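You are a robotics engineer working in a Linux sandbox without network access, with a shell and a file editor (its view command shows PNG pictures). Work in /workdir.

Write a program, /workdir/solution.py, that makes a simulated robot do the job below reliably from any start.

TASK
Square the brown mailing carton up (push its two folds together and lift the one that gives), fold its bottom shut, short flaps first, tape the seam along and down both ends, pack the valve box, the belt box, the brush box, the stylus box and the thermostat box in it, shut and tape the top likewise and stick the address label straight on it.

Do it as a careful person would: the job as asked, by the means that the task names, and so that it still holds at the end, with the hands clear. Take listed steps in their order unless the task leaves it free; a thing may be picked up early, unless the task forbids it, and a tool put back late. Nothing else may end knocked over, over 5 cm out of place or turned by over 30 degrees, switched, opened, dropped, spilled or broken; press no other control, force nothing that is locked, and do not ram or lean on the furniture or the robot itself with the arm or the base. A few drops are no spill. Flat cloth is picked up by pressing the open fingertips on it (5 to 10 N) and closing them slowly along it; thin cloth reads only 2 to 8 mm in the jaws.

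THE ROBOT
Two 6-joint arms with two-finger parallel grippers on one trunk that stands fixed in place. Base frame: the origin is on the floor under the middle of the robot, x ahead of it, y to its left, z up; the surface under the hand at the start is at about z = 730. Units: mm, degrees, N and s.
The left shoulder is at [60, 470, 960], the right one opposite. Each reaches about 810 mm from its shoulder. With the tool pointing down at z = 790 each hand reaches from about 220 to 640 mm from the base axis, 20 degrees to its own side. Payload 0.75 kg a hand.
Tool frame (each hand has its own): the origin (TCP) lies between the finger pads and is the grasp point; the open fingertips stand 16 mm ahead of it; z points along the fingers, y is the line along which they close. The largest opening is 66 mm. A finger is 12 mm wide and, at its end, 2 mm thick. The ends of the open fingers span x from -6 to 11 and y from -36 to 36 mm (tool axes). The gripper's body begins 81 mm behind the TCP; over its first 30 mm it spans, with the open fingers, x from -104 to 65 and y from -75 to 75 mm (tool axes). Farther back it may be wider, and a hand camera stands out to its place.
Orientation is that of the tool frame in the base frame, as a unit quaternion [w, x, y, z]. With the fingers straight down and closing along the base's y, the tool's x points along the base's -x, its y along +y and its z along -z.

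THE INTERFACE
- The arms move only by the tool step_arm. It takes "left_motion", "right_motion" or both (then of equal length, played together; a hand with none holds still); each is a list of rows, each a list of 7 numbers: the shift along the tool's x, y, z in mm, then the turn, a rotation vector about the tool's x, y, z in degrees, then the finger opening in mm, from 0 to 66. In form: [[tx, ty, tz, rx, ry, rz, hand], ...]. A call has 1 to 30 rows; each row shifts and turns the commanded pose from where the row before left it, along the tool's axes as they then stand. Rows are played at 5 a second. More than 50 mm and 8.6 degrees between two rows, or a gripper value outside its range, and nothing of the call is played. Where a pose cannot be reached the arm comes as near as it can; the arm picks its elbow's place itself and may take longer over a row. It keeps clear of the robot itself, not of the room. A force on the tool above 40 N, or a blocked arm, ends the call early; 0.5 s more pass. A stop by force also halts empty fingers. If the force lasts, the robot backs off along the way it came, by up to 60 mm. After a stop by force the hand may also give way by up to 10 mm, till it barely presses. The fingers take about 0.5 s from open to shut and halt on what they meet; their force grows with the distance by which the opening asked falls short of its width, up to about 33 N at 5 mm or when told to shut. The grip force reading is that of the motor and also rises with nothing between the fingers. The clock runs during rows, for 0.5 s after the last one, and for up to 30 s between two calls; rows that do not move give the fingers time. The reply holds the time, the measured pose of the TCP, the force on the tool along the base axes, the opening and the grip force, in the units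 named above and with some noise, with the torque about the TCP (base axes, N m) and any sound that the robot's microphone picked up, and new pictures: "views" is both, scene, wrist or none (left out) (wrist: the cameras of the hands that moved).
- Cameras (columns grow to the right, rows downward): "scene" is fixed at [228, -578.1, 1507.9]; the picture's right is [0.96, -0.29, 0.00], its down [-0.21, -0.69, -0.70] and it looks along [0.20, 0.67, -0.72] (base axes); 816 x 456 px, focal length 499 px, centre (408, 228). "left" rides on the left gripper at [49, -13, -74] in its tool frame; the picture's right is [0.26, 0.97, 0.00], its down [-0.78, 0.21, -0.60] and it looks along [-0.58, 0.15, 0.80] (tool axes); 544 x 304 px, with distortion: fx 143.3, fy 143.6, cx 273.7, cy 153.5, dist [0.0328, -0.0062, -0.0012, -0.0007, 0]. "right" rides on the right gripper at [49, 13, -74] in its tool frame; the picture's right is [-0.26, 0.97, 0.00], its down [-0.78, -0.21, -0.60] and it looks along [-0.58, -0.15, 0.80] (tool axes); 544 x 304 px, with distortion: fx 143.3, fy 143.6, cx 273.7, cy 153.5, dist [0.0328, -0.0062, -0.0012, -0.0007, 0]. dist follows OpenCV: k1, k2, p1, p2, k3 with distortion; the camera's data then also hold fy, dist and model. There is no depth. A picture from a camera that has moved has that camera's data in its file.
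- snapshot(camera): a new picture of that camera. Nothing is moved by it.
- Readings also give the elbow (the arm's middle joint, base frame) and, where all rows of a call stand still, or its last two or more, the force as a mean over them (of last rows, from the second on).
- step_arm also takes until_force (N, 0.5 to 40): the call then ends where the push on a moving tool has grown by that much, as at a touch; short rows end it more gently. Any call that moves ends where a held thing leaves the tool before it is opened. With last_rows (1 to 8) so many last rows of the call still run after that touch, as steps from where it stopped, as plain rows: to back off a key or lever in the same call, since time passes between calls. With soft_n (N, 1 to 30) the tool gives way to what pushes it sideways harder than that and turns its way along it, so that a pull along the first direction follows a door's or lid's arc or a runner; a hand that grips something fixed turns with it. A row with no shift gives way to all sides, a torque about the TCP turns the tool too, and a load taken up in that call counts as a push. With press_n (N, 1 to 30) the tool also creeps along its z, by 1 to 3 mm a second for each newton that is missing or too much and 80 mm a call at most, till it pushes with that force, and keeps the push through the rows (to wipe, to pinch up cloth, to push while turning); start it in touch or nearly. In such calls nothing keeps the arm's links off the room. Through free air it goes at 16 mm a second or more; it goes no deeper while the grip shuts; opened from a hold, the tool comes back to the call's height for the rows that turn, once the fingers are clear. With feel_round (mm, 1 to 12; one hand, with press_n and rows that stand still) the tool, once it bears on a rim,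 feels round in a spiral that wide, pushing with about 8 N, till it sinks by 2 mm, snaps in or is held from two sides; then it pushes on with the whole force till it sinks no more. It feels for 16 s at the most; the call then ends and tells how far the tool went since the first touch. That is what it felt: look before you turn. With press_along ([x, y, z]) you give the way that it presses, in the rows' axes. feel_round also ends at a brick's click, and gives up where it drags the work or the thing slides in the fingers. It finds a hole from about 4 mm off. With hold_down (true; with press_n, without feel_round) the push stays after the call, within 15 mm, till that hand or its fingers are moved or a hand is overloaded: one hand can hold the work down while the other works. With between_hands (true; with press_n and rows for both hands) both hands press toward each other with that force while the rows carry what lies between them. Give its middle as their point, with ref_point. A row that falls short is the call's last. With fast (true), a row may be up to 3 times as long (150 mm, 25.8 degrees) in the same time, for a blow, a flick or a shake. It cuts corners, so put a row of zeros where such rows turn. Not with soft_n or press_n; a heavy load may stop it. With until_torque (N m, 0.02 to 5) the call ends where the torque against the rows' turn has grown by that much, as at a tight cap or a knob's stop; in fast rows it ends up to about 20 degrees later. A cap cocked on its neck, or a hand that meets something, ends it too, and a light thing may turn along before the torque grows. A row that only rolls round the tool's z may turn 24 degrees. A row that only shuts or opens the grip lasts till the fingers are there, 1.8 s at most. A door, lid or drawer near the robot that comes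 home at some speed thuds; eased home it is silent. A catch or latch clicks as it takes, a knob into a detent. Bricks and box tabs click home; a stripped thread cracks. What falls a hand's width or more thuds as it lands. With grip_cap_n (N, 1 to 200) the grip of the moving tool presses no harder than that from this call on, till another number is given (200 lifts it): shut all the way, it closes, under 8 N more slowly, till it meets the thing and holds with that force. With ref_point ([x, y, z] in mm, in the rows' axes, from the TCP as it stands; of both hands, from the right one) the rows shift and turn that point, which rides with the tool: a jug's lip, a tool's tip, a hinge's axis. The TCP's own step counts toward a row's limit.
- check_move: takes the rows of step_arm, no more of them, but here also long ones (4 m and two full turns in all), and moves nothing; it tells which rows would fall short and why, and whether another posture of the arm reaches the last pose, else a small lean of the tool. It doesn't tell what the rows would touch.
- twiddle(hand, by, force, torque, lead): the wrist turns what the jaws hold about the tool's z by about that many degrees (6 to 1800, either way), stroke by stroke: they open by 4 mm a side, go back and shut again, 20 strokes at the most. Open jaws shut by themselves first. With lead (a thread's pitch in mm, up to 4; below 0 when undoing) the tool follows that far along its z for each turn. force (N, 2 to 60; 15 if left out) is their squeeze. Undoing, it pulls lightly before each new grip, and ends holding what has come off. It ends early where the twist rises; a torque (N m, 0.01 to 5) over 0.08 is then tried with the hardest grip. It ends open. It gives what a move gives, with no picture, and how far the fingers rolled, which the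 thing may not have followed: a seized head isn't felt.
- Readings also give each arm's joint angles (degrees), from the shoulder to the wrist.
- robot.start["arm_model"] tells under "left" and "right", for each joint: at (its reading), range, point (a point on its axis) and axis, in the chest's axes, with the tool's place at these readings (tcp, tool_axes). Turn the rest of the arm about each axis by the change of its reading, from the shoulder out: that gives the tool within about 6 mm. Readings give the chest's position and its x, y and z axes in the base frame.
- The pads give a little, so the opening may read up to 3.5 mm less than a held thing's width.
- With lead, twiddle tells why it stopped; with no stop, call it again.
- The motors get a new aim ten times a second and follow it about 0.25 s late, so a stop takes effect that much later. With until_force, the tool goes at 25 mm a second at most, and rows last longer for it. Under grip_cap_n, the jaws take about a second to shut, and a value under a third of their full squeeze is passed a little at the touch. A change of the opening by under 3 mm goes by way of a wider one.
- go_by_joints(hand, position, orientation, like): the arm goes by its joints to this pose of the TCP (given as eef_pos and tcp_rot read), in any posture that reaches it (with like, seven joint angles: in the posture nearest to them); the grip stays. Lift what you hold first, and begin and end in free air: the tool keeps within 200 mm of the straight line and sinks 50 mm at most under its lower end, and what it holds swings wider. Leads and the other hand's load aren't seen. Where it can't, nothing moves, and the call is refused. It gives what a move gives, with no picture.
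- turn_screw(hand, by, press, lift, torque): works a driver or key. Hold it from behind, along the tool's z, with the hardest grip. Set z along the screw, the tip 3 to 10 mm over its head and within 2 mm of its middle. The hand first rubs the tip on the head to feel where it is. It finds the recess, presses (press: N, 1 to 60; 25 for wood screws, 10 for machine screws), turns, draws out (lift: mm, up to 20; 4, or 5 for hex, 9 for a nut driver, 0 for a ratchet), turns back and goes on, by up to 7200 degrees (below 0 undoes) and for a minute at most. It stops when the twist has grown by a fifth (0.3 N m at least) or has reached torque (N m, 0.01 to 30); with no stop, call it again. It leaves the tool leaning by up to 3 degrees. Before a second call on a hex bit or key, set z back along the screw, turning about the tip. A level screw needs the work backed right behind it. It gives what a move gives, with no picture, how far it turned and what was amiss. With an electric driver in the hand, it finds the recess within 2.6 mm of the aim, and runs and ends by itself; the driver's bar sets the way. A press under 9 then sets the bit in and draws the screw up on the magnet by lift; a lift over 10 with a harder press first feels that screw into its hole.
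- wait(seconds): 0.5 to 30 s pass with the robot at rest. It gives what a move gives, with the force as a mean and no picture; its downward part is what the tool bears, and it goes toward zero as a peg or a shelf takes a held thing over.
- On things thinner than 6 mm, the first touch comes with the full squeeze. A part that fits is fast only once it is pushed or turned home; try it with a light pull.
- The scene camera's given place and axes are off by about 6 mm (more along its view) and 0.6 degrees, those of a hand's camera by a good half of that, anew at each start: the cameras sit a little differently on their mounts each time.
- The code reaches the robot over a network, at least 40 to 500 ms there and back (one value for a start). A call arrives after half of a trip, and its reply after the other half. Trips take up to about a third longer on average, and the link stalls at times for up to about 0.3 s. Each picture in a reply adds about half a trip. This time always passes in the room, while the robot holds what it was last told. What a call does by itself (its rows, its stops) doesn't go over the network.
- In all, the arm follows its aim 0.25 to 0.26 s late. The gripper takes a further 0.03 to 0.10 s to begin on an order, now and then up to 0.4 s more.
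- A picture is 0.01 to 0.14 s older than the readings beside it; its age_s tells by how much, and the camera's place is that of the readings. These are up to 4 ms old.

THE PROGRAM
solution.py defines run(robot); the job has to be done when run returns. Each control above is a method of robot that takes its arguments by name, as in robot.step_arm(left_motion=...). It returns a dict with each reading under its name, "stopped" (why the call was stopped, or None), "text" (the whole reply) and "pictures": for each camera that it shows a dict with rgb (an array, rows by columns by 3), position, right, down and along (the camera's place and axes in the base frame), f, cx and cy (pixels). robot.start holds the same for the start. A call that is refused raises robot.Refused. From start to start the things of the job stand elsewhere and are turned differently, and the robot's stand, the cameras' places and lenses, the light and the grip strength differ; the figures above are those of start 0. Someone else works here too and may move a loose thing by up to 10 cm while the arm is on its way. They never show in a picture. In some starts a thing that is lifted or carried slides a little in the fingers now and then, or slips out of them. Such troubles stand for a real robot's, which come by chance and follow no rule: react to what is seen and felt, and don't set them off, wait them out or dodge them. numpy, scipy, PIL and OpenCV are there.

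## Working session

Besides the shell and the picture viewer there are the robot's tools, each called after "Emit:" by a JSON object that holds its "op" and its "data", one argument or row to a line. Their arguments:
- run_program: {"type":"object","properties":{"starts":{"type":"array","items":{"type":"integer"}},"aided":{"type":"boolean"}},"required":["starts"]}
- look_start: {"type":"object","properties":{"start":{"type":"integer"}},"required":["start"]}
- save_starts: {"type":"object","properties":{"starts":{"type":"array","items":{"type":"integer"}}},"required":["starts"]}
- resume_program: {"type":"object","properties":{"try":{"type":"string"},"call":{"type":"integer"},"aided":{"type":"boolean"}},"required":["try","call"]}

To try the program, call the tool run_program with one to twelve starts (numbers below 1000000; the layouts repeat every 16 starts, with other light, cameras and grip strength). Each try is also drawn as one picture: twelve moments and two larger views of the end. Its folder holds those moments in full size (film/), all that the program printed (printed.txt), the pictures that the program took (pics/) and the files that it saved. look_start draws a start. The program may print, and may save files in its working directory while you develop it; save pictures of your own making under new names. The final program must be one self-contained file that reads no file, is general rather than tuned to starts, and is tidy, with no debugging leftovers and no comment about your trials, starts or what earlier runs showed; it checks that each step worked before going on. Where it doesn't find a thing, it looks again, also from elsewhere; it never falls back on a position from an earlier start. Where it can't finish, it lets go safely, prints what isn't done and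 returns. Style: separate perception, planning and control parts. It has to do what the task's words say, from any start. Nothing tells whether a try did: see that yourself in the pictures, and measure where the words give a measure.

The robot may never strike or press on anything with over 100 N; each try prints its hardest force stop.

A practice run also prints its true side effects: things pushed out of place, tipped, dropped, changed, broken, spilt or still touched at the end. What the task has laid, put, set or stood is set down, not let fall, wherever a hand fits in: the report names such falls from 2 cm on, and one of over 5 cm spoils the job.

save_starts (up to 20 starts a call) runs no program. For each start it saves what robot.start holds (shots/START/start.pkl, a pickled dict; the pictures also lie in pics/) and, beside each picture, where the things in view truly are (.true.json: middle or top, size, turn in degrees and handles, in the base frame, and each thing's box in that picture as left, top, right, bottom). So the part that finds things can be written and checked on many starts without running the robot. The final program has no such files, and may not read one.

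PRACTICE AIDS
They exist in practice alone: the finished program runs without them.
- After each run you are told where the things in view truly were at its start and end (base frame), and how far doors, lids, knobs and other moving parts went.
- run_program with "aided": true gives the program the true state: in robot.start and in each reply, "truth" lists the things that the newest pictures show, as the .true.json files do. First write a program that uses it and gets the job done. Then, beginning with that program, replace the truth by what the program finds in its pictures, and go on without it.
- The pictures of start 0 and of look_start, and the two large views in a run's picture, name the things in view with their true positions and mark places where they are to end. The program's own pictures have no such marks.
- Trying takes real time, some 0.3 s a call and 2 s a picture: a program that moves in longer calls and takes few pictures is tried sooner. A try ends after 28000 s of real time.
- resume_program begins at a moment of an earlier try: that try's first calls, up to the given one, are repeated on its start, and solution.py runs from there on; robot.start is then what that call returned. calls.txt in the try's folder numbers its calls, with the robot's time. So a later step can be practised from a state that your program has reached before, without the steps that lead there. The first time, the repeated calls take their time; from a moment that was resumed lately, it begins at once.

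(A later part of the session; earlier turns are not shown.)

```bash
cd /workdir && ls && wc -l src/*.py dev/*.py && cat src/a_geometry.py src/b_control.py
```

```text
crop.py
dev
last.sh
mont.py
pics
rep.sh
runs
shots
solution.py
src
start0
viz
   133 src/a_geometry.py
   215 src/b_control.py
   222 src/c1_vision.py
    89 src/c2_eyes.py
   436 src/d2_moves.py
    29 dev/data.py
    17 dev/dry.py
    87 dev/dry2.py
    65 dev/edgefit.py
   113 dev/exp.py
    11 dev/gunlog.py
     9 dev/lg.py
   252 dev/lib.py
    28 dev/s_gun.py
    33 dev/s_tape.py
    17 dev/t_base.py
    23 dev/t_box.py
    37 dev/t_cal.py
    43 dev/t_cal2.py
    68 dev/t_design.py
    15 dev/t_free.py
    21 dev/t_geo.py
     9 dev/t_gunik.py
    23 dev/t_id.py
    15 dev/t_press.py
    10 dev/t_r.py
    17 dev/t_seg.py
    17 dev/t_stiff.py
    11 dev/t_survey.py
    16 dev/t_table.py
    24 dev/t_things.py
     6 dev/tails.py
    29 dev/x_tape1.py
  2140 total
import numpy as np
import cv2
from scipy.spatial import ConvexHull
from scipy.spatial.transform import Rotation


# ======================================================================================
# Geometry and kinematics (mm, degrees, N; base frame unless told otherwise)
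# ======================================================================================

def vec(*a):
    return np.array(a, float)


X, Y, Z = np.eye(3)


def unit(v):
    return np.asarray(v, float) / np.linalg.norm(v)


def cos_sin(angle):
    return np.cos(np.radians(angle)), np.sin(np.radians(angle))


def heading(angle):
    return vec(*cos_sin(angle), 0)


def bearing(v):
    return np.degrees(np.arctan2(v[1], v[0]))


def wrap(angle, period=360.0):
    return (angle + period / 2) % period - period / 2


def rx(angle):
    c, s = cos_sin(angle)
    return np.array([[1, 0, 0], [0, c, -s], [0, s, c]])


def ry(angle):
    c, s = cos_sin(angle)
    return np.array([[c, 0, s], [0, 1, 0], [-s, 0, c]])


def rz(angle):
    c, s = cos_sin(angle)
    return np.array([[c, -s, 0], [s, c, 0], [0, 0, 1]])


def rot(rotvec):
    return cv2.Rodrigues(np.radians(np.asarray(rotvec, float)))[0]


def rotvec(R):
    return Rotation.from_matrix(R).as_rotvec(degrees=True)


def cross(a, b):
    return vec(a[1] * b[2] - a[2] * b[1], a[2] * b[0] - a[0] * b[2], a[0] * b[1] - a[1] * b[0])


def pointing(yaw, pitch, roll=0.0):
    """Tool axes with the fingers toward `yaw`, `pitch` below level; at roll 0 they close sideways."""
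    return rz(yaw) @ ry(90 + pitch) @ rz(roll)


SIDE = {'left': 1, 'right': -1}
JOINT_LOW = vec(-175, -104, 2, -175, -105, -175)
JOINT_HIGH = vec(175, 70, 178, 175, 126, 175)
JOINT_SIGN = {'left': vec(-1, 1, 1, -1, 1, -1), 'right': np.ones(6)}
UPPER_ARM, FOREARM, WRIST_TO_TCP = vec(60, 0, 300), 300.0, 200.0


def shoulder(hand):
    return vec(60, 470 * SIDE[hand], 960)


def chain(hand, q):
    """Points and directions of the six joint axes, and the tool pose."""
    R1 = rz(q[0])
    R2 = R1 @ ry(q[1])
    R3 = R2 @ ry(q[2])
    R4 = R3 @ rz(q[3])
    R6 = R4 @ ry(q[4]) @ rz(q[5])
    base = shoulder(hand)
    elbow = base + R2 @ UPPER_ARM
    wrist = elbow + FOREARM * R3[:, 2]
    points = np.array([base, base, elbow, wrist, wrist, wrist])
    axes = np.array([Z, R1[:, 1], R1[:, 1], R3[:, 2], R4[:, 1], R6[:, 2]])
    return points, axes, wrist + WRIST_TO_TCP * R6[:, 2], R6


def forward(hand, q):
    return chain(hand, q)[2:]


def postures(hand, p, R):
    """All joint vectors (elbow up) that put the tool at this pose."""
    w = p - WRIST_TO_TCP * R[:, 2] - shoulder(hand)
    upper, d = np.linalg.norm(UPPER_ARM), np.linalg.norm(w)
    if not 60 < d < upper + FOREARM - 1:
        return []
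    crook = np.degrees(np.arctan2(UPPER_ARM[0], UPPER_ARM[2]))
    q1 = bearing(w)
    q2 = np.degrees(np.arctan2(np.hypot(w[0], w[1]), w[2])
                    - np.arccos((upper ** 2 + d ** 2 - FOREARM ** 2) / (2 * upper * d))) - crook
    q3 = 180 + crook - np.degrees(np.arccos((upper ** 2 + FOREARM ** 2 - d ** 2) / (2 * upper * FOREARM)))
    M = (rz(q1) @ ry(q2 + q3)).T @ R
    found = []
    for s in (1, -1):
        q = vec(q1, q2, q3, bearing(s * M[:2, 2]), s * np.degrees(np.arccos(np.clip(M[2, 2], -1, 1))),
                bearing((-s * M[2, 0], s * M[2, 1])))
        if (q >= JOINT_LOW).all() and (q <= JOINT_HIGH).all():
            found.append(q)
    return found


def inverse(hand, p, R, near=vec(0, 0, 90, 0, 60, 0)):
    return min(postures(hand, p, R), key=lambda q: np.abs(q - near)[3:].sum(), default=None)


def read_pose(reply, hand):
    w, x, y, z = reply[hand + '_tcp_rot']
    return vec(*reply[hand + '_eef_pos']), Rotation.from_quat([x, y, z, w]).as_matrix()


def read_joints(reply, hand):
    coarse = vec(*reply[hand + '_joint angles'])[[0, 1, 3, 4, 5, 6]] * JOINT_SIGN[hand]
    fine = inverse(hand, *read_pose(reply, hand), coarse)
    return fine if fine is not None and np.abs(fine - coarse).max() < 1 else coarse
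# ======================================================================================
# Control: true poses and wanted forces are turned into rows for the soft, sagging arms
# ======================================================================================

STIFFNESS = np.radians(vec(43, 265, 227, 10, 37, 10.4))     # N m per degree of each joint
FRICTION = vec(0.22, 0.57, 0.45, 0.17, 0.11, 0.33)          # degrees by which a joint stops short
UNCARRIED = (0.7, 0.8, 0.1)                                 # kg that sag at elbow, wrist and hand
FINGERTIP = vec(0, 0, 16)
NO_FORCE = np.zeros(3)


class Trouble(Exception):
    """A step did not come off."""


class Way:
    """A way point: the tool's point `at` goes to `p` and pushes there with the force `push`."""

    def __init__(self, p, R, grip=None, push=NO_FORCE, at=np.zeros(3)):
        self.R, self.grip, self.push, self.at = R, grip, np.asarray(push, float), at
        self.p = np.asarray(p, float)

    def point(self, at):
        return self.p + self.R @ (at - self.at)

    def toward(self, goal, share):
        start = self.point(goal.at)
        return Way(start + share * (goal.p - start), self.R @ rot(share * rotvec(self.R.T @ goal.R)),
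                   goal.grip, self.push + share * (goal.push - self.push), goal.at)

    def moved(self, shift=NO_FORCE, grip=None, push=NO_FORCE):
        return Way(self.p + shift, self.R, grip, push, self.at)

    @property
    def tcp(self):
        return self.p - self.R @ self.at


class Place:
    """Where a thing stands: its origin and the way its first axis points."""

    def __init__(self, origin, yaw):
        self.origin, self.yaw, self.R = np.asarray(origin, float), float(yaw), rz(yaw)

    def point(self, *local):
        return self.origin + self.R @ vec(*local)

    def local(self, point):
        return (point - self.origin) @ self.R

    def shifted(self, *local, turn=0.0):
        return Place(self.point(*local), self.yaw + turn)

    def gap(self, other, radius=100.0):
        """By how much a point `radius` from the origin differs, at most, between the two places."""
        return np.linalg.norm((self.origin - other.origin)[:2]) + radius * abs(np.radians(wrap(self.yaw - other.yaw)))

    def way(self, local, R, grip=None, push=NO_FORCE, at=FINGERTIP):
        return Way(self.point(*local), self.R @ R, grip, self.R @ push, at)


class Arm:
    """One arm's calibration, what it was last told, and the model of its sag and friction."""

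    def __init__(self, hand):
        self.hand = hand
        self.offset = np.zeros(6)       # true joint angles less the read ones
        self.bias = np.zeros(6)         # what the sag model was seen to miss
        self.drag = np.zeros(6)         # the way in which each joint last slid
        self.load = (0.0, np.zeros(3))  # mass and centre of what the hand carries
        self.grip = 66.0
        self.q = self.aim = self.command = None

    def lead(self, q, way, drag):
        """By how much the motors must be told to go beyond q to get there and push as wanted."""
        points, axes, tcp, R = chain(self.hand, q)
        loads = [(points[2], 9.81 * UNCARRIED[0] * Z, 2), (points[3], 9.81 * UNCARRIED[1] * Z, 3),
                 (tcp - 100 * R[:, 2], 9.81 * UNCARRIED[2] * Z, 6),
                 (tcp + R @ self.load[1], 9.81 * self.load[0] * Z, 6), (tcp + R @ way.at, way.push, 6)]
        torque = np.zeros(6)
        for place, force, joints in loads:
            torque[:joints] += (np.cross(place - points, force) * axes).sum(1)[:joints] / 1000
        return torque / STIFFNESS + drag * FRICTION + self.bias

    def rows(self, steps):
        """Rows for a list of (joint angles, way point), each with the state that it leaves."""
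        q, drag, command, grip, out = self.q, self.drag, self.command, self.grip, []
        for q_next, way in steps:
            drag = np.clip(drag + (q_next - q) / 0.25, -1, 1)
            q, grip = q_next, grip if way.grip is None else float(way.grip)
            p, R = forward(self.hand, q - self.offset + self.lead(q, way, drag))
            shift, turn = command[1].T @ (p - command[0]), rotvec(command[1].T @ R)
            shift *= min(1, 49.5 / max(np.linalg.norm(shift), 1e-9))
            turn *= min(1, 8.5 / max(np.linalg.norm(turn), 1e-9))
            command = (command[0] + command[1] @ shift, command[1] @ rot(turn))
            out.append(([float(v) for v in (*shift, *turn, grip)], (q, way, drag, command, grip)))
        return out

    def solve(self, ways):
        q, steps = self.q, []
        for way in ways:
            q_next = inverse(self.hand, way.tcp, way.R, q)
            if q_next is None or np.abs(q_next - q).max() > 45:
                raise Trouble(f'the {self.hand} hand cannot reach {way.p.round()}')
            q = q_next
            steps.append((q, way))
        return steps


class Body:
    """Both arms and the link to the robot."""

    def __init__(self, robot):
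        self.robot, self.reply = robot, robot.start
        self.arms = {hand: Arm(hand) for hand in SIDE}
        self.sounds = []

    def joints(self, hand):
        return read_joints(self.reply, hand) + self.arms[hand].offset

    def where(self, hand, at=np.zeros(3)):
        """The measured true pose, as a way point of the tool's point `at`."""
        p, R = forward(hand, self.joints(hand))
        return Way(p + R @ at, R, at=at)

    def aim(self, hand):
        return self.arms[hand].aim

    def width(self, hand):
        return self.reply[hand + '_grip_width']

    def force(self, hand):
        return vec(*self.reply.get(hand + '_mean force', self.reply[hand + '_force']))

    def anchor(self, hand, q=None):
        """Gives the arm an absolute command, so that the rows after it start from a known one."""
        arm = self.arms[hand]
        now = self.joints(hand)
        q = now if q is None else q
        arm.q, arm.aim = q, Way(*forward(hand, q))
        arm.drag, arm.bias = np.clip((q - now) / 0.25, -1, 1), np.zeros(6)
        told = q - arm.offset + arm.lead(q, arm.aim, arm.drag)
        arm.command = p, R = forward(hand, told)
        x, y, z, w = Rotation.from_matrix(R).as_quat()
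        like = np.insert(told * JOINT_SIGN[hand], 2, 0.0)
        self.reply = self.robot.go_by_joints(hand=hand, position=p.tolist(), orientation=[w, x, y, z],
                                             like=like.tolist())

    def play(self, steps, still=0, **options):
        """Plays (joint angles, way point) steps of one or both arms together."""
        count = max(len(s) for s in steps.values()) + still
        rows = {hand: self.arms[hand].rows(s + s[-1:] * (count - len(s))) for hand, s in steps.items()}
        for first in range(0, count, 30):
            part = {hand: r[first:first + 30] for hand, r in rows.items()}
            self.reply = self.robot.step_arm(**{hand + '_motion': [row for row, _ in r] for hand, r in part.items()},
                                             **options)
            self.sounds += self.reply.get('heard', '').replace(',', ' ').split()
            for hand, r in part.items():
                arm = self.arms[hand]
                arm.q, arm.aim, arm.drag, arm.command, arm.grip = r[-1][1]
            if self.reply['stopped']:
                for hand in part:
                    arm = self.arms[hand]
                    arm.q, arm.aim, arm.command = self.joints(hand), self.where(hand), read_pose(self.reply, hand)
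                raise Trouble(self.reply['stopped'])

    def move(self, speed=30.0, turn=6.0, still=0, **paths):
        """Straight moves through way points, given by hand; the two hands keep in step."""
        paths = {hand: [w] if isinstance(w, Way) else w for hand, w in paths.items()}
        last = {hand: self.arms[hand].aim for hand in paths}
        fine = {hand: [] for hand in paths}
        for goals in zip(*paths.values()):
            pairs = [(last[hand], goal) for hand, goal in zip(paths, goals)]
            count = max(int(np.ceil(max(np.linalg.norm(b.p - a.point(b.at)) / speed,
                                        np.linalg.norm(b.tcp - a.tcp) / 40,
                                        np.linalg.norm(rotvec(a.R.T @ b.R)) / turn,
                                        np.linalg.norm(b.push - a.push) / 4, 1e-3))) for a, b in pairs)
            for hand, (a, b) in zip(paths, pairs):
                fine[hand] += [a.toward(b, (i + 1) / count) for i in range(count)]
                last[hand] = b
        self.play({hand: self.arms[hand].solve(ways) for hand, ways in fine.items()}, still)

    def swing(self, grip=None, **goals):
        """Moves in free air, straight in the joints, to joint angles given by hand."""
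        count = 1
        while True:
            steps = {}
            for hand, goal in goals.items():
                start = self.arms[hand].q
                path = [start + (goal - start) * i / count for i in range(count + 1)]
                steps[hand] = [(q, Way(*forward(hand, q), grip)) for q in path]
            excess = max(max(np.linalg.norm(b.p - a.p) / 42, np.linalg.norm(rotvec(a.R.T @ b.R)) / 7.5,
                             np.abs(qb - qa).max() / 12)
                         for s in steps.values() for (qa, a), (qb, b) in zip(s, s[1:]))
            if excess <= 1:
                return self.play({hand: s[1:] for hand, s in steps.items()})
            count = max(count + 1, int(count * excess))

    def wait(self, seconds):
        self.reply = self.robot.wait(seconds=seconds)

    def settle(self, *hands, within=1.5, tries=2):
        """In free air: takes out what the arms are seen to lie off their aims."""
        for _ in range(tries):
            off = [hand for hand in hands
                   if np.linalg.norm(self.where(hand, self.aim(hand).at).p - self.aim(hand).p) > within]
            if not off:
                return
            for hand in off:
                arm = self.arms[hand]
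                miss = arm.q - self.joints(hand)
                miss[np.abs(miss) < 0.07] = 0
                arm.bias = np.clip(arm.bias + miss, -4, 4)
                arm.drag = np.where(miss * arm.drag < 0, 0.8 * np.sign(miss), arm.drag)
            self.play({hand: [(self.arms[hand].q, self.aim(hand))] for hand in off})
```

```bash
cd /workdir && cat src/c1_vision.py src/c2_eyes.py
```

```text
# ======================================================================================
# Perception, part 1: solid models of the things are fitted to their outlines in the pictures
# ======================================================================================

TABLE_Z = 730.0
TABLE_CHROMA = vec(-0.275, -0.09)
# Colours in the plane of (log red / green, log blue / green): hue, its leeway, least and greatest saturation.
PAINTS = {'table': (-162, 32, 0.13, 0.45), 'card': (-62, 30, 0.14, 0.52), 'red': (-5, 24, 0.4, 9), 'blue': (135, 30, 0.3, 9),
          'green': (-150, 28, 0.4, 9), 'yellow': (-85, 11, 0.4, 9), 'orange': (-58, 15, 0.55, 9)}
FINGER = np.array([(x, y, z) for z, xs, ys in ((17, (-6, 11), (0, 3)), (-30, (-12, 18), (0, 18)), (-45, (-12, 26), (0, 25)),
                                               (-78, (-20, 26), (0, 22))) for x in xs for y in ys], float)
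RIG_SPREAD = {'left': [4] * 6 + [0.35] * 3 + [3] * 3, 'right': [4] * 6 + [0.35] * 3 + [3] * 3, 'scene': [0.6] * 3 + [7] * 3}


def sample(image, pixels):
    """The image's values at an array of pixel places; zero outside it."""
    flat = pixels.reshape(-1, 2).astype(np.float32)
    padded = np.resize(flat, (-(-len(flat) // 1024), 1024, 2))
    values = cv2.remap(image, padded, None, cv2.INTER_LINEAR)
    return values.reshape(-1, *image.shape[2:])[:len(flat)].reshape(*pixels.shape[:-1], *image.shape[2:])


class View:
    """One picture and its camera. A `rig` corrects the joint readings and the camera's mount."""

    def __init__(self, camera, picture, reply):
        self.camera, self.cast = camera, np.zeros(2)
        self.rgb = cv2.GaussianBlur(picture['rgb'].astype(np.float32), (0, 0), 0.7)
        self.focal, self.centre = vec(picture['f'], picture.get('fy', picture['f'])), vec(picture['cx'], picture['cy'])
        self.lens = picture.get('dist', np.zeros(5))
        self.mount = vec(*picture['position']), np.array([picture['right'], picture['down'], picture['along']]).T
        if camera in SIDE:
            self.q, self.opening = read_joints(reply, camera), reply[camera + '_grip_width']
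            tcp, R = forward(camera, self.q)
            self.mount = (self.mount[0] - tcp) @ R, R.T @ self.mount[1]
        self.adjust(np.zeros(12))

    def adjust(self, rig):
        """Sets the camera's pose, and masks the hand's own fingers."""
        self.pose, self.maps, self.clear = self.pose_with(rig), {}, np.ones(self.rgb.shape[:2], np.float32)
        if self.camera in SIDE:
            tcp, tool = forward(self.camera, self.q + rig[:6])
            for side in (1, -1):
                finger = tcp + ((FINGER + self.opening / 2 * Y) * (1, side, 1)) @ tool.T
                cv2.fillConvexPoly(self.clear, cv2.convexHull(self.project(finger).astype(np.int32)), 0)
            self.clear = cv2.erode(self.clear, np.ones((9, 9), np.uint8))

    def pose_with(self, rig):
        p, R = self.mount[0] + rig[-3:], rot(rig[-6:-3]) @ self.mount[1]
        if self.camera in SIDE:
            tcp, tool = forward(self.camera, self.q + rig[:6])
            return tcp + tool @ p, tool @ R
        return p, R

    def project(self, points, pose=None):
        p, R = pose or self.pose
        local = (points - p) @ R
        flat = local[..., :2] / np.maximum(local[..., 2:], 1e-3)
        x, y = np.moveaxis(np.clip(flat, -3, 3), -1, 0)
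        k1, k2, p1, p2 = self.lens[:4]
        r2 = np.minimum(x * x + y * y, 6)
        scale = 1 + k1 * r2 + k2 * r2 * r2 + 2 * p1 * y + 2 * p2 * x
        return np.stack([x * scale + p2 * r2, y * scale + p1 * r2], -1) * self.focal + self.centre

    def chroma(self):
        level = np.log(self.rgb + 6)
        return level[..., [0, 2]] - level[..., [1]] - self.cast

    def paint(self, names):
        """A map that is 1 where the picture has one of these colours, -1 where it has another and 0 where it can't tell."""
        if names not in self.maps:
            a, b = np.moveaxis(self.chroma(), 2, 0)
            depth, margins = np.hypot(a, b), []
            for name in names.split():
                if name == 'white':
                    margins.append(np.minimum(0.14 - depth, (self.rgb[..., 1] - 95) / 400))
                else:
                    hue, leeway, least, most = PAINTS[name]
                    aside = depth * np.radians(leeway - np.abs(wrap(bearing((a, b)) - hue)))
                    margins.append(np.minimum.reduce([depth - least, most - depth, aside]))
            self.maps[names] = (np.clip(np.max(margins, 0) / 0.05, -1, 1) * self.clear).astype(np.float32)
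        return self.maps[names]


def colour_cast(views):
    """By how much one camera's pictures show the green table off its own colour."""
    chroma, centre = np.concatenate([view.chroma()[::3, ::3].reshape(-1, 2) for view in views]), TABLE_CHROMA
    for radius in (0.15, 0.1, 0.07, 0.07):
        centre = np.median(chroma[np.linalg.norm(chroma - centre, axis=1) < radius], axis=0)
    return centre - TABLE_CHROMA


def block(us, vs, zs):
    return np.array([(u, v, z) for u in us for v in vs for z in zs], float)


def wedge(vs, *ends):
    """A plate whose height changes along u; each end is (u, lower z, upper z)."""
    return np.vstack([block([u], vs, zs) for u, *zs in ends])


def drum(u, v, radius, zs):
    return np.array([vec(u, v, z) + radius * heading(angle) for angle in range(0, 360, 15) for z in zs])


class Shape:
    """A thing as convex solids of one colour. `loose` solids show where parts of unsure place may be."""

    def __init__(self, paint, solids, loose=(), step=8.0):
        self.paint, self.step = paint, step
        self.solids = [ConvexHull(s) for s in solids]
        self.covers = self.solids + [ConvexHull(s) for s in loose]

    def hides(self, eye, points):
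        """Whether the rays from the eye through these points meet the thing."""
        met = np.zeros(len(points), bool)
        for hull in self.covers:
            slope, height = (points - eye) @ hull.equations[:, :3].T, hull.equations @ np.append(eye, 1)
            reach = -height / np.where(np.abs(slope) < 1e-9, 1e-9, slope)
            met |= np.where(slope < 0, reach, 0).max(1) < np.where(slope >= 0, reach, np.inf).min(1)
        return met

    def outline(self, eye, step):
        """Points on the outline as seen from the eye, with the outward direction and the edge's own."""
        rows = []
        for hull in self.solids:
            facing = hull.equations @ np.append(eye, 1) > 0
            for face, corner in zip(*np.nonzero(facing[:, None] & ~facing[hull.neighbors])):
                a, b = hull.points[np.delete(hull.simplices[face], corner)]
                out = unit(cross(b - a, a - eye))
                out *= np.sign(out @ (a - hull.points.mean(0)))
                count = round(np.linalg.norm(b - a) / step)
                rows += [(a + (b - a) * (i + 0.5) / count, out, unit(b - a)) for i in range(count)]
        rows = np.array(rows).reshape(-1, 3, 3)
        return rows[~self.hides(eye, rows[:, 0] + 0.3 * rows[:, 1]) & ~self.hides(eye, rows[:, 0] + 4 * rows[:, 1])]


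def search(views, shape, guess, reach, turn, step):
    """The place, on a grid about the guess, at which the shape's outline has its colour inside and not outside."""
    span = np.arange(-np.ceil(reach / step), np.ceil(reach / step) + 1) * step
    shifts = np.stack(np.meshgrid(span, span, [0.0]), -1).reshape(-1, 1, 3)
    radius = max(np.linalg.norm(hull.points[:, :2], axis=1).max() for hull in shape.solids)
    best = (-np.inf, guess)
    for yaw in guess.yaw + np.linspace(-turn, turn, 2 * int(np.ceil(np.radians(turn) * radius / step / 1.5)) + 1):
        place, score = Place(guess.origin, yaw), np.zeros(len(shifts))
        for view in views:
            rows = shape.outline(place.local(view.pose[0]), max(2.5 * step, shape.step)) @ place.R.T
            if len(rows):
                inside, outside = (sample(view.paint(shape.paint), view.project(place.origin + rows[:, 0] + way * rows[:, 1] + shifts))
                                   for way in (-step, step))
                score += (np.minimum(inside, -outside) + 0.25 * (inside - outside)).sum(1)
        best = max(best, (score.max(), Place(place.origin + shifts[score.argmax(), 0], yaw)), key=lambda b: b[0])
    return best[1]


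def edges(view, shape, place, window):
    """For the outline's points in view: the point, the pixel of the edge found near it, the normal, and whether one was."""
    rows = shape.outline(place.local(view.pose[0]), shape.step)
    points, out, along = np.moveaxis(rows @ place.R.T, 1, 0)
    pixels = view.project(place.origin + points)
    seen = sample(view.clear, pixels) > 0.99
    if not seen.any():
        return np.zeros((0, 3)), np.zeros((0, 2)), np.zeros((0, 2)), seen[seen]
    points, out, along, pixels = place.origin + points[seen], out[seen], along[seen], pixels[seen]
    normals = (view.project(points + along) - pixels) @ np.array([[0, 1], [-1, 0]])
    normals /= np.linalg.norm(normals, axis=1, keepdims=True) + 1e-9
    normals *= np.sign(((view.project(points + out) - pixels) * normals).sum(1, keepdims=True))
    steps = np.arange(-window - 3, window + 3.1, 0.5)
    line = pixels[:, None] + steps[:, None] * normals[:, None]
    colour, paint = sample(view.rgb, line), sample(view.paint(shape.paint), line)
    slope = np.linalg.norm(colour[:, 2:] - colour[:, :-2], axis=2)[:, 4:-4]
    fits = np.minimum(paint[:, :-10], -paint[:, 10:])
    peak = (slope[:, 1:-1] >= slope[:, :-2]) & (slope[:, 1:-1] > slope[:, 2:])
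    merit = peak * np.sqrt(slope[:, 1:-1]) * fits[:, 1:-1] / (1 + (steps[6:-6] / window) ** 2)
    row, k = np.arange(len(pixels)), merit.argmax(1) + 1
    before, top, after = slope[row, k - 1], slope[row, k], slope[row, k + 1]
    offset = steps[5:-5][k] + np.clip(0.25 * (before - after) / (before - 2 * top + after - 1e-6), -0.5, 0.5)
    return rows[seen, 0], pixels + offset[:, None] * normals, normals, (merit.max(1) > 0) & (fits[row, k] > 0.2)


def fit(views, things, windows, rigs=None):
    """Moves the places in `things`, a dict of shape: place, onto the pictures' edges; and the cameras' rigs too if given."""
    shapes, cameras = list(things), list(rigs or ())
    ends = np.cumsum([3 * len(shapes)] + [len(rigs[camera]) for camera in cameras])
    spread = np.concatenate([[60, 60, 20] * len(shapes)] + [RIG_SPREAD[camera] for camera in cameras])
    for window in windows:
        normal, pull = np.diag(spread ** -2.0), np.zeros(len(spread))
        pull[ends[0]:] = -np.concatenate([[]] + [rigs[camera] for camera in cameras]) / spread[ends[0]:] ** 2
        for view in views:
            nudged = [view.pose_with(rigs[view.camera] + 0.01 * e) for e in np.eye(len(rigs[view.camera]))] if rigs else []
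            for k, shape in enumerate(shapes):
                place = things[shape]
                local, pixels, normals, found = edges(view, shape, place, window)
                if not found.any():
                    continue
                arms, pixels, normals = local[found] @ place.R.T, pixels[found], normals[found]

                def miss(shift=0.0, pose=None):
                    return ((view.project(place.origin + arms + shift, pose) - pixels) * normals).sum(1)

                now, slopes = miss(), np.zeros((len(arms), len(spread)))
                for j, shift in enumerate((X, Y, np.radians(np.cross(Z, arms)))):
                    slopes[:, 3 * k + j] = (miss(0.01 * shift) - now) / 0.01
                for j, pose in enumerate(nudged):
                    slopes[:, ends[cameras.index(view.camera)] + j] = (miss(pose=pose) - now) / 0.01
                weight = 0.2 / (1 + (4 * now / max(window, 3)) ** 2)
                normal += slopes.T @ (weight[:, None] * slopes)
                pull -= slopes.T @ (weight * now)
        step = np.linalg.solve(normal, pull)
        for k, shape in enumerate(shapes):
            things[shape] = Place(things[shape].origin + (*step[3 * k:3 * k + 2], 0), things[shape].yaw + step[3 * k + 2])
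        for camera, start, end in zip(cameras, ends, ends[1:]):
            rigs[camera] += step[start:end]
        for view in views if rigs else ():
            view.pose = view.pose_with(rigs[view.camera])
    return np.sqrt(np.diag(np.linalg.inv(normal)))


def agreement(views, shape, place, window=2):
    """The share of the outline in view that lies on an edge of the right colour, and how many points do."""
    found = np.concatenate([edges(view, shape, place, window)[3] for view in views])
    return found.sum() / max(len(found), 1), found.sum()
# ======================================================================================
# Perception, part 2: the things of the job. Their frames lie on the table unless told otherwise
# ======================================================================================

BOXES = {'valve': (104, 38, 38), 'belt': (84, 55, 24), 'brush': (66, 42, 28), 'stylus': (50, 36, 22), 'thermostat': (46, 46, 32)}
BOX_PAINTS = {'valve': 'red', 'belt': 'blue', 'brush': 'green', 'stylus': 'yellow', 'thermostat': 'orange'}
BOX_SHAPES = {name: Shape(BOX_PAINTS[name] + ' white', [block((-0.5, 0.5), (-0.5, 0.5), (0, 1)) * size], step=5)
              for name, size in BOXES.items()}

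TABLE = Shape('table', [block((0, 700), (-1170, 0), (-0.2, 0))], step=16)
BOARD = Shape('card', [block((-100, 100), (-150, 150), (0, 9))])
LABEL = Shape('white', [block((-57, 57), (-38, 38), (0, 0.3))], step=6)
GUN = Shape('red orange', [drum(38, 11, 52, (4, 54)), block((-155, -25), (-28.5, -6.5), (14, 44))], step=6)
FLAT = Shape('card', [wedge((-50, 50), (-189.5, 0, 7), (190.5, 7, 12.5)), block((-186, 27), (-131, 131), (0, 3)),
                      wedge((-128, 128), (-187, 4.5, 7.5), (-33, 9.5, 12.5)), block((-27, 187), (-131.5, 131.5), (9.5, 12.5)),
                      wedge((-128, 128), (33, 1, 4), (187, 6, 9))])

# The erected carton: u runs along its length from its left end to its right one. The rims are the long flaps' hinges.
HEAD_RIM, FOOT_RIM = 182.0, 103.0


def tube(lean):
    """The opened carton lying on its front wall, with the end walls leaning to the right by this angle."""
    c, s = cos_sin(lean)
    return Shape('card', [np.vstack([block((shift - 112, shift + 112), (-130, 130), [z])
                                     for shift, z in ((-80 * s, 0), (80 * s, 3 + 163 * c))])])


def standing(rim, flaps):
    """The carton on its top flaps or its bottom; the upper flaps are 'raised', 'bent' or 'shut'."""
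    walls = block((-113, 113), (-83, 83), (0, rim + {'raised': 79, 'bent': 0, 'shut': 2}[flaps]))
    sweep = [block((-122, 122), (-160, 160), (rim + 25, rim + 85)), block((-116, 116), (-110, 110), (rim - 2, rim + 25))]
    return Shape('card orange' if flaps == 'shut' else 'card', [walls], sweep if flaps == 'bent' else ())


class Eyes:
    """Takes pictures, calibrates the arms and cameras on them, and finds things in them."""

    def __init__(self, body):
        self.body = body
        self.rigs = {camera: np.zeros(len(spread)) for camera, spread in RIG_SPREAD.items()}
        self.casts = {camera: np.zeros(2) for camera in RIG_SPREAD}

    def shoot(self, *cameras):
        views = [View(camera, self.body.robot.snapshot(camera=camera)['pictures'][camera], self.body.reply) for camera in cameras]
        return self.correct(views)

    def correct(self, views):
        for view in views:
            view.cast = self.casts[view.camera]
            view.adjust(self.rigs[view.camera])
        return views

    @staticmethod
    def match(views, shape, guess, reach=110, turn=35):
        """The best place for the shape near the guess, the share of its outline that fits there, and how many points do."""
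        size = max(np.linalg.norm(hull.points[:, :2], axis=1).max() for hull in shape.solids)
        step, results = np.clip(size / 7, 7, 15), []
        for start in (guess, search(views, shape, guess, reach, turn, step)):
            things = {shape: search(views, shape, start, step, min(turn, np.degrees(3 * step / size)), step / 3)}
            fit(views, things, (6, 4, 3, 2))
            results.append((things[shape], *agreement(views, shape, things[shape])))
        return max(results, key=lambda result: result[1] * result[2])

    def find(self, views, shape, guess, reach=110, turn=35, share=0.5):
        place, fitting, count = self.match(views, shape, guess, reach, turn)
        return place if fitting >= share and count >= 14 else None

    def calibrate(self, views):
        """Works out the joint offsets and camera mounts together with the places of all things. None if one is missing."""
        self.casts = {camera: colour_cast([view for view in views if view.camera == camera]) for camera in self.rigs}
        self.correct(views)
        left, right = ([view for view in views if view.camera == hand] for hand in SIDE)
        things = {FLAT: search(views, FLAT, Place((400, -40, TABLE_Z), -92), 160, 45, 22),
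                  TABLE: search(views, TABLE, Place((240, 567, TABLE_Z), 0), 130, 0, 20)}
        fit(views, things, (20, 16, 12, 8, 6, 4), self.rigs)
        self.correct(views)
        table = things[TABLE]
        things[LABEL] = self.find(right, LABEL, table.shifted(340, -840, 75), 130, 45, 0.4)
        things[GUN] = self.find(right, GUN, table.shifted(220, -990, 0), 140, 60, 0.4)
        for shape in BOX_SHAPES.values():
            things[shape] = self.find(left, shape, table.shifted(210, -200, 9), 190, 90, 0.4)
        if None in things.values():
            return None
        middle = np.mean([things[shape].point(0, 0, -9) for shape in BOX_SHAPES.values()], axis=0)
        things[BOARD] = self.match(views, BOARD, Place(middle, things[BOX_SHAPES['valve']].yaw + 90), 25, 10)[0]
        fit(views, things, (5, 3, 2, 2), self.rigs)
        self.correct(views)
        return things if min(agreement(side, FLAT, things[FLAT])[0] for side in (left, right)) > 0.5 else None
```

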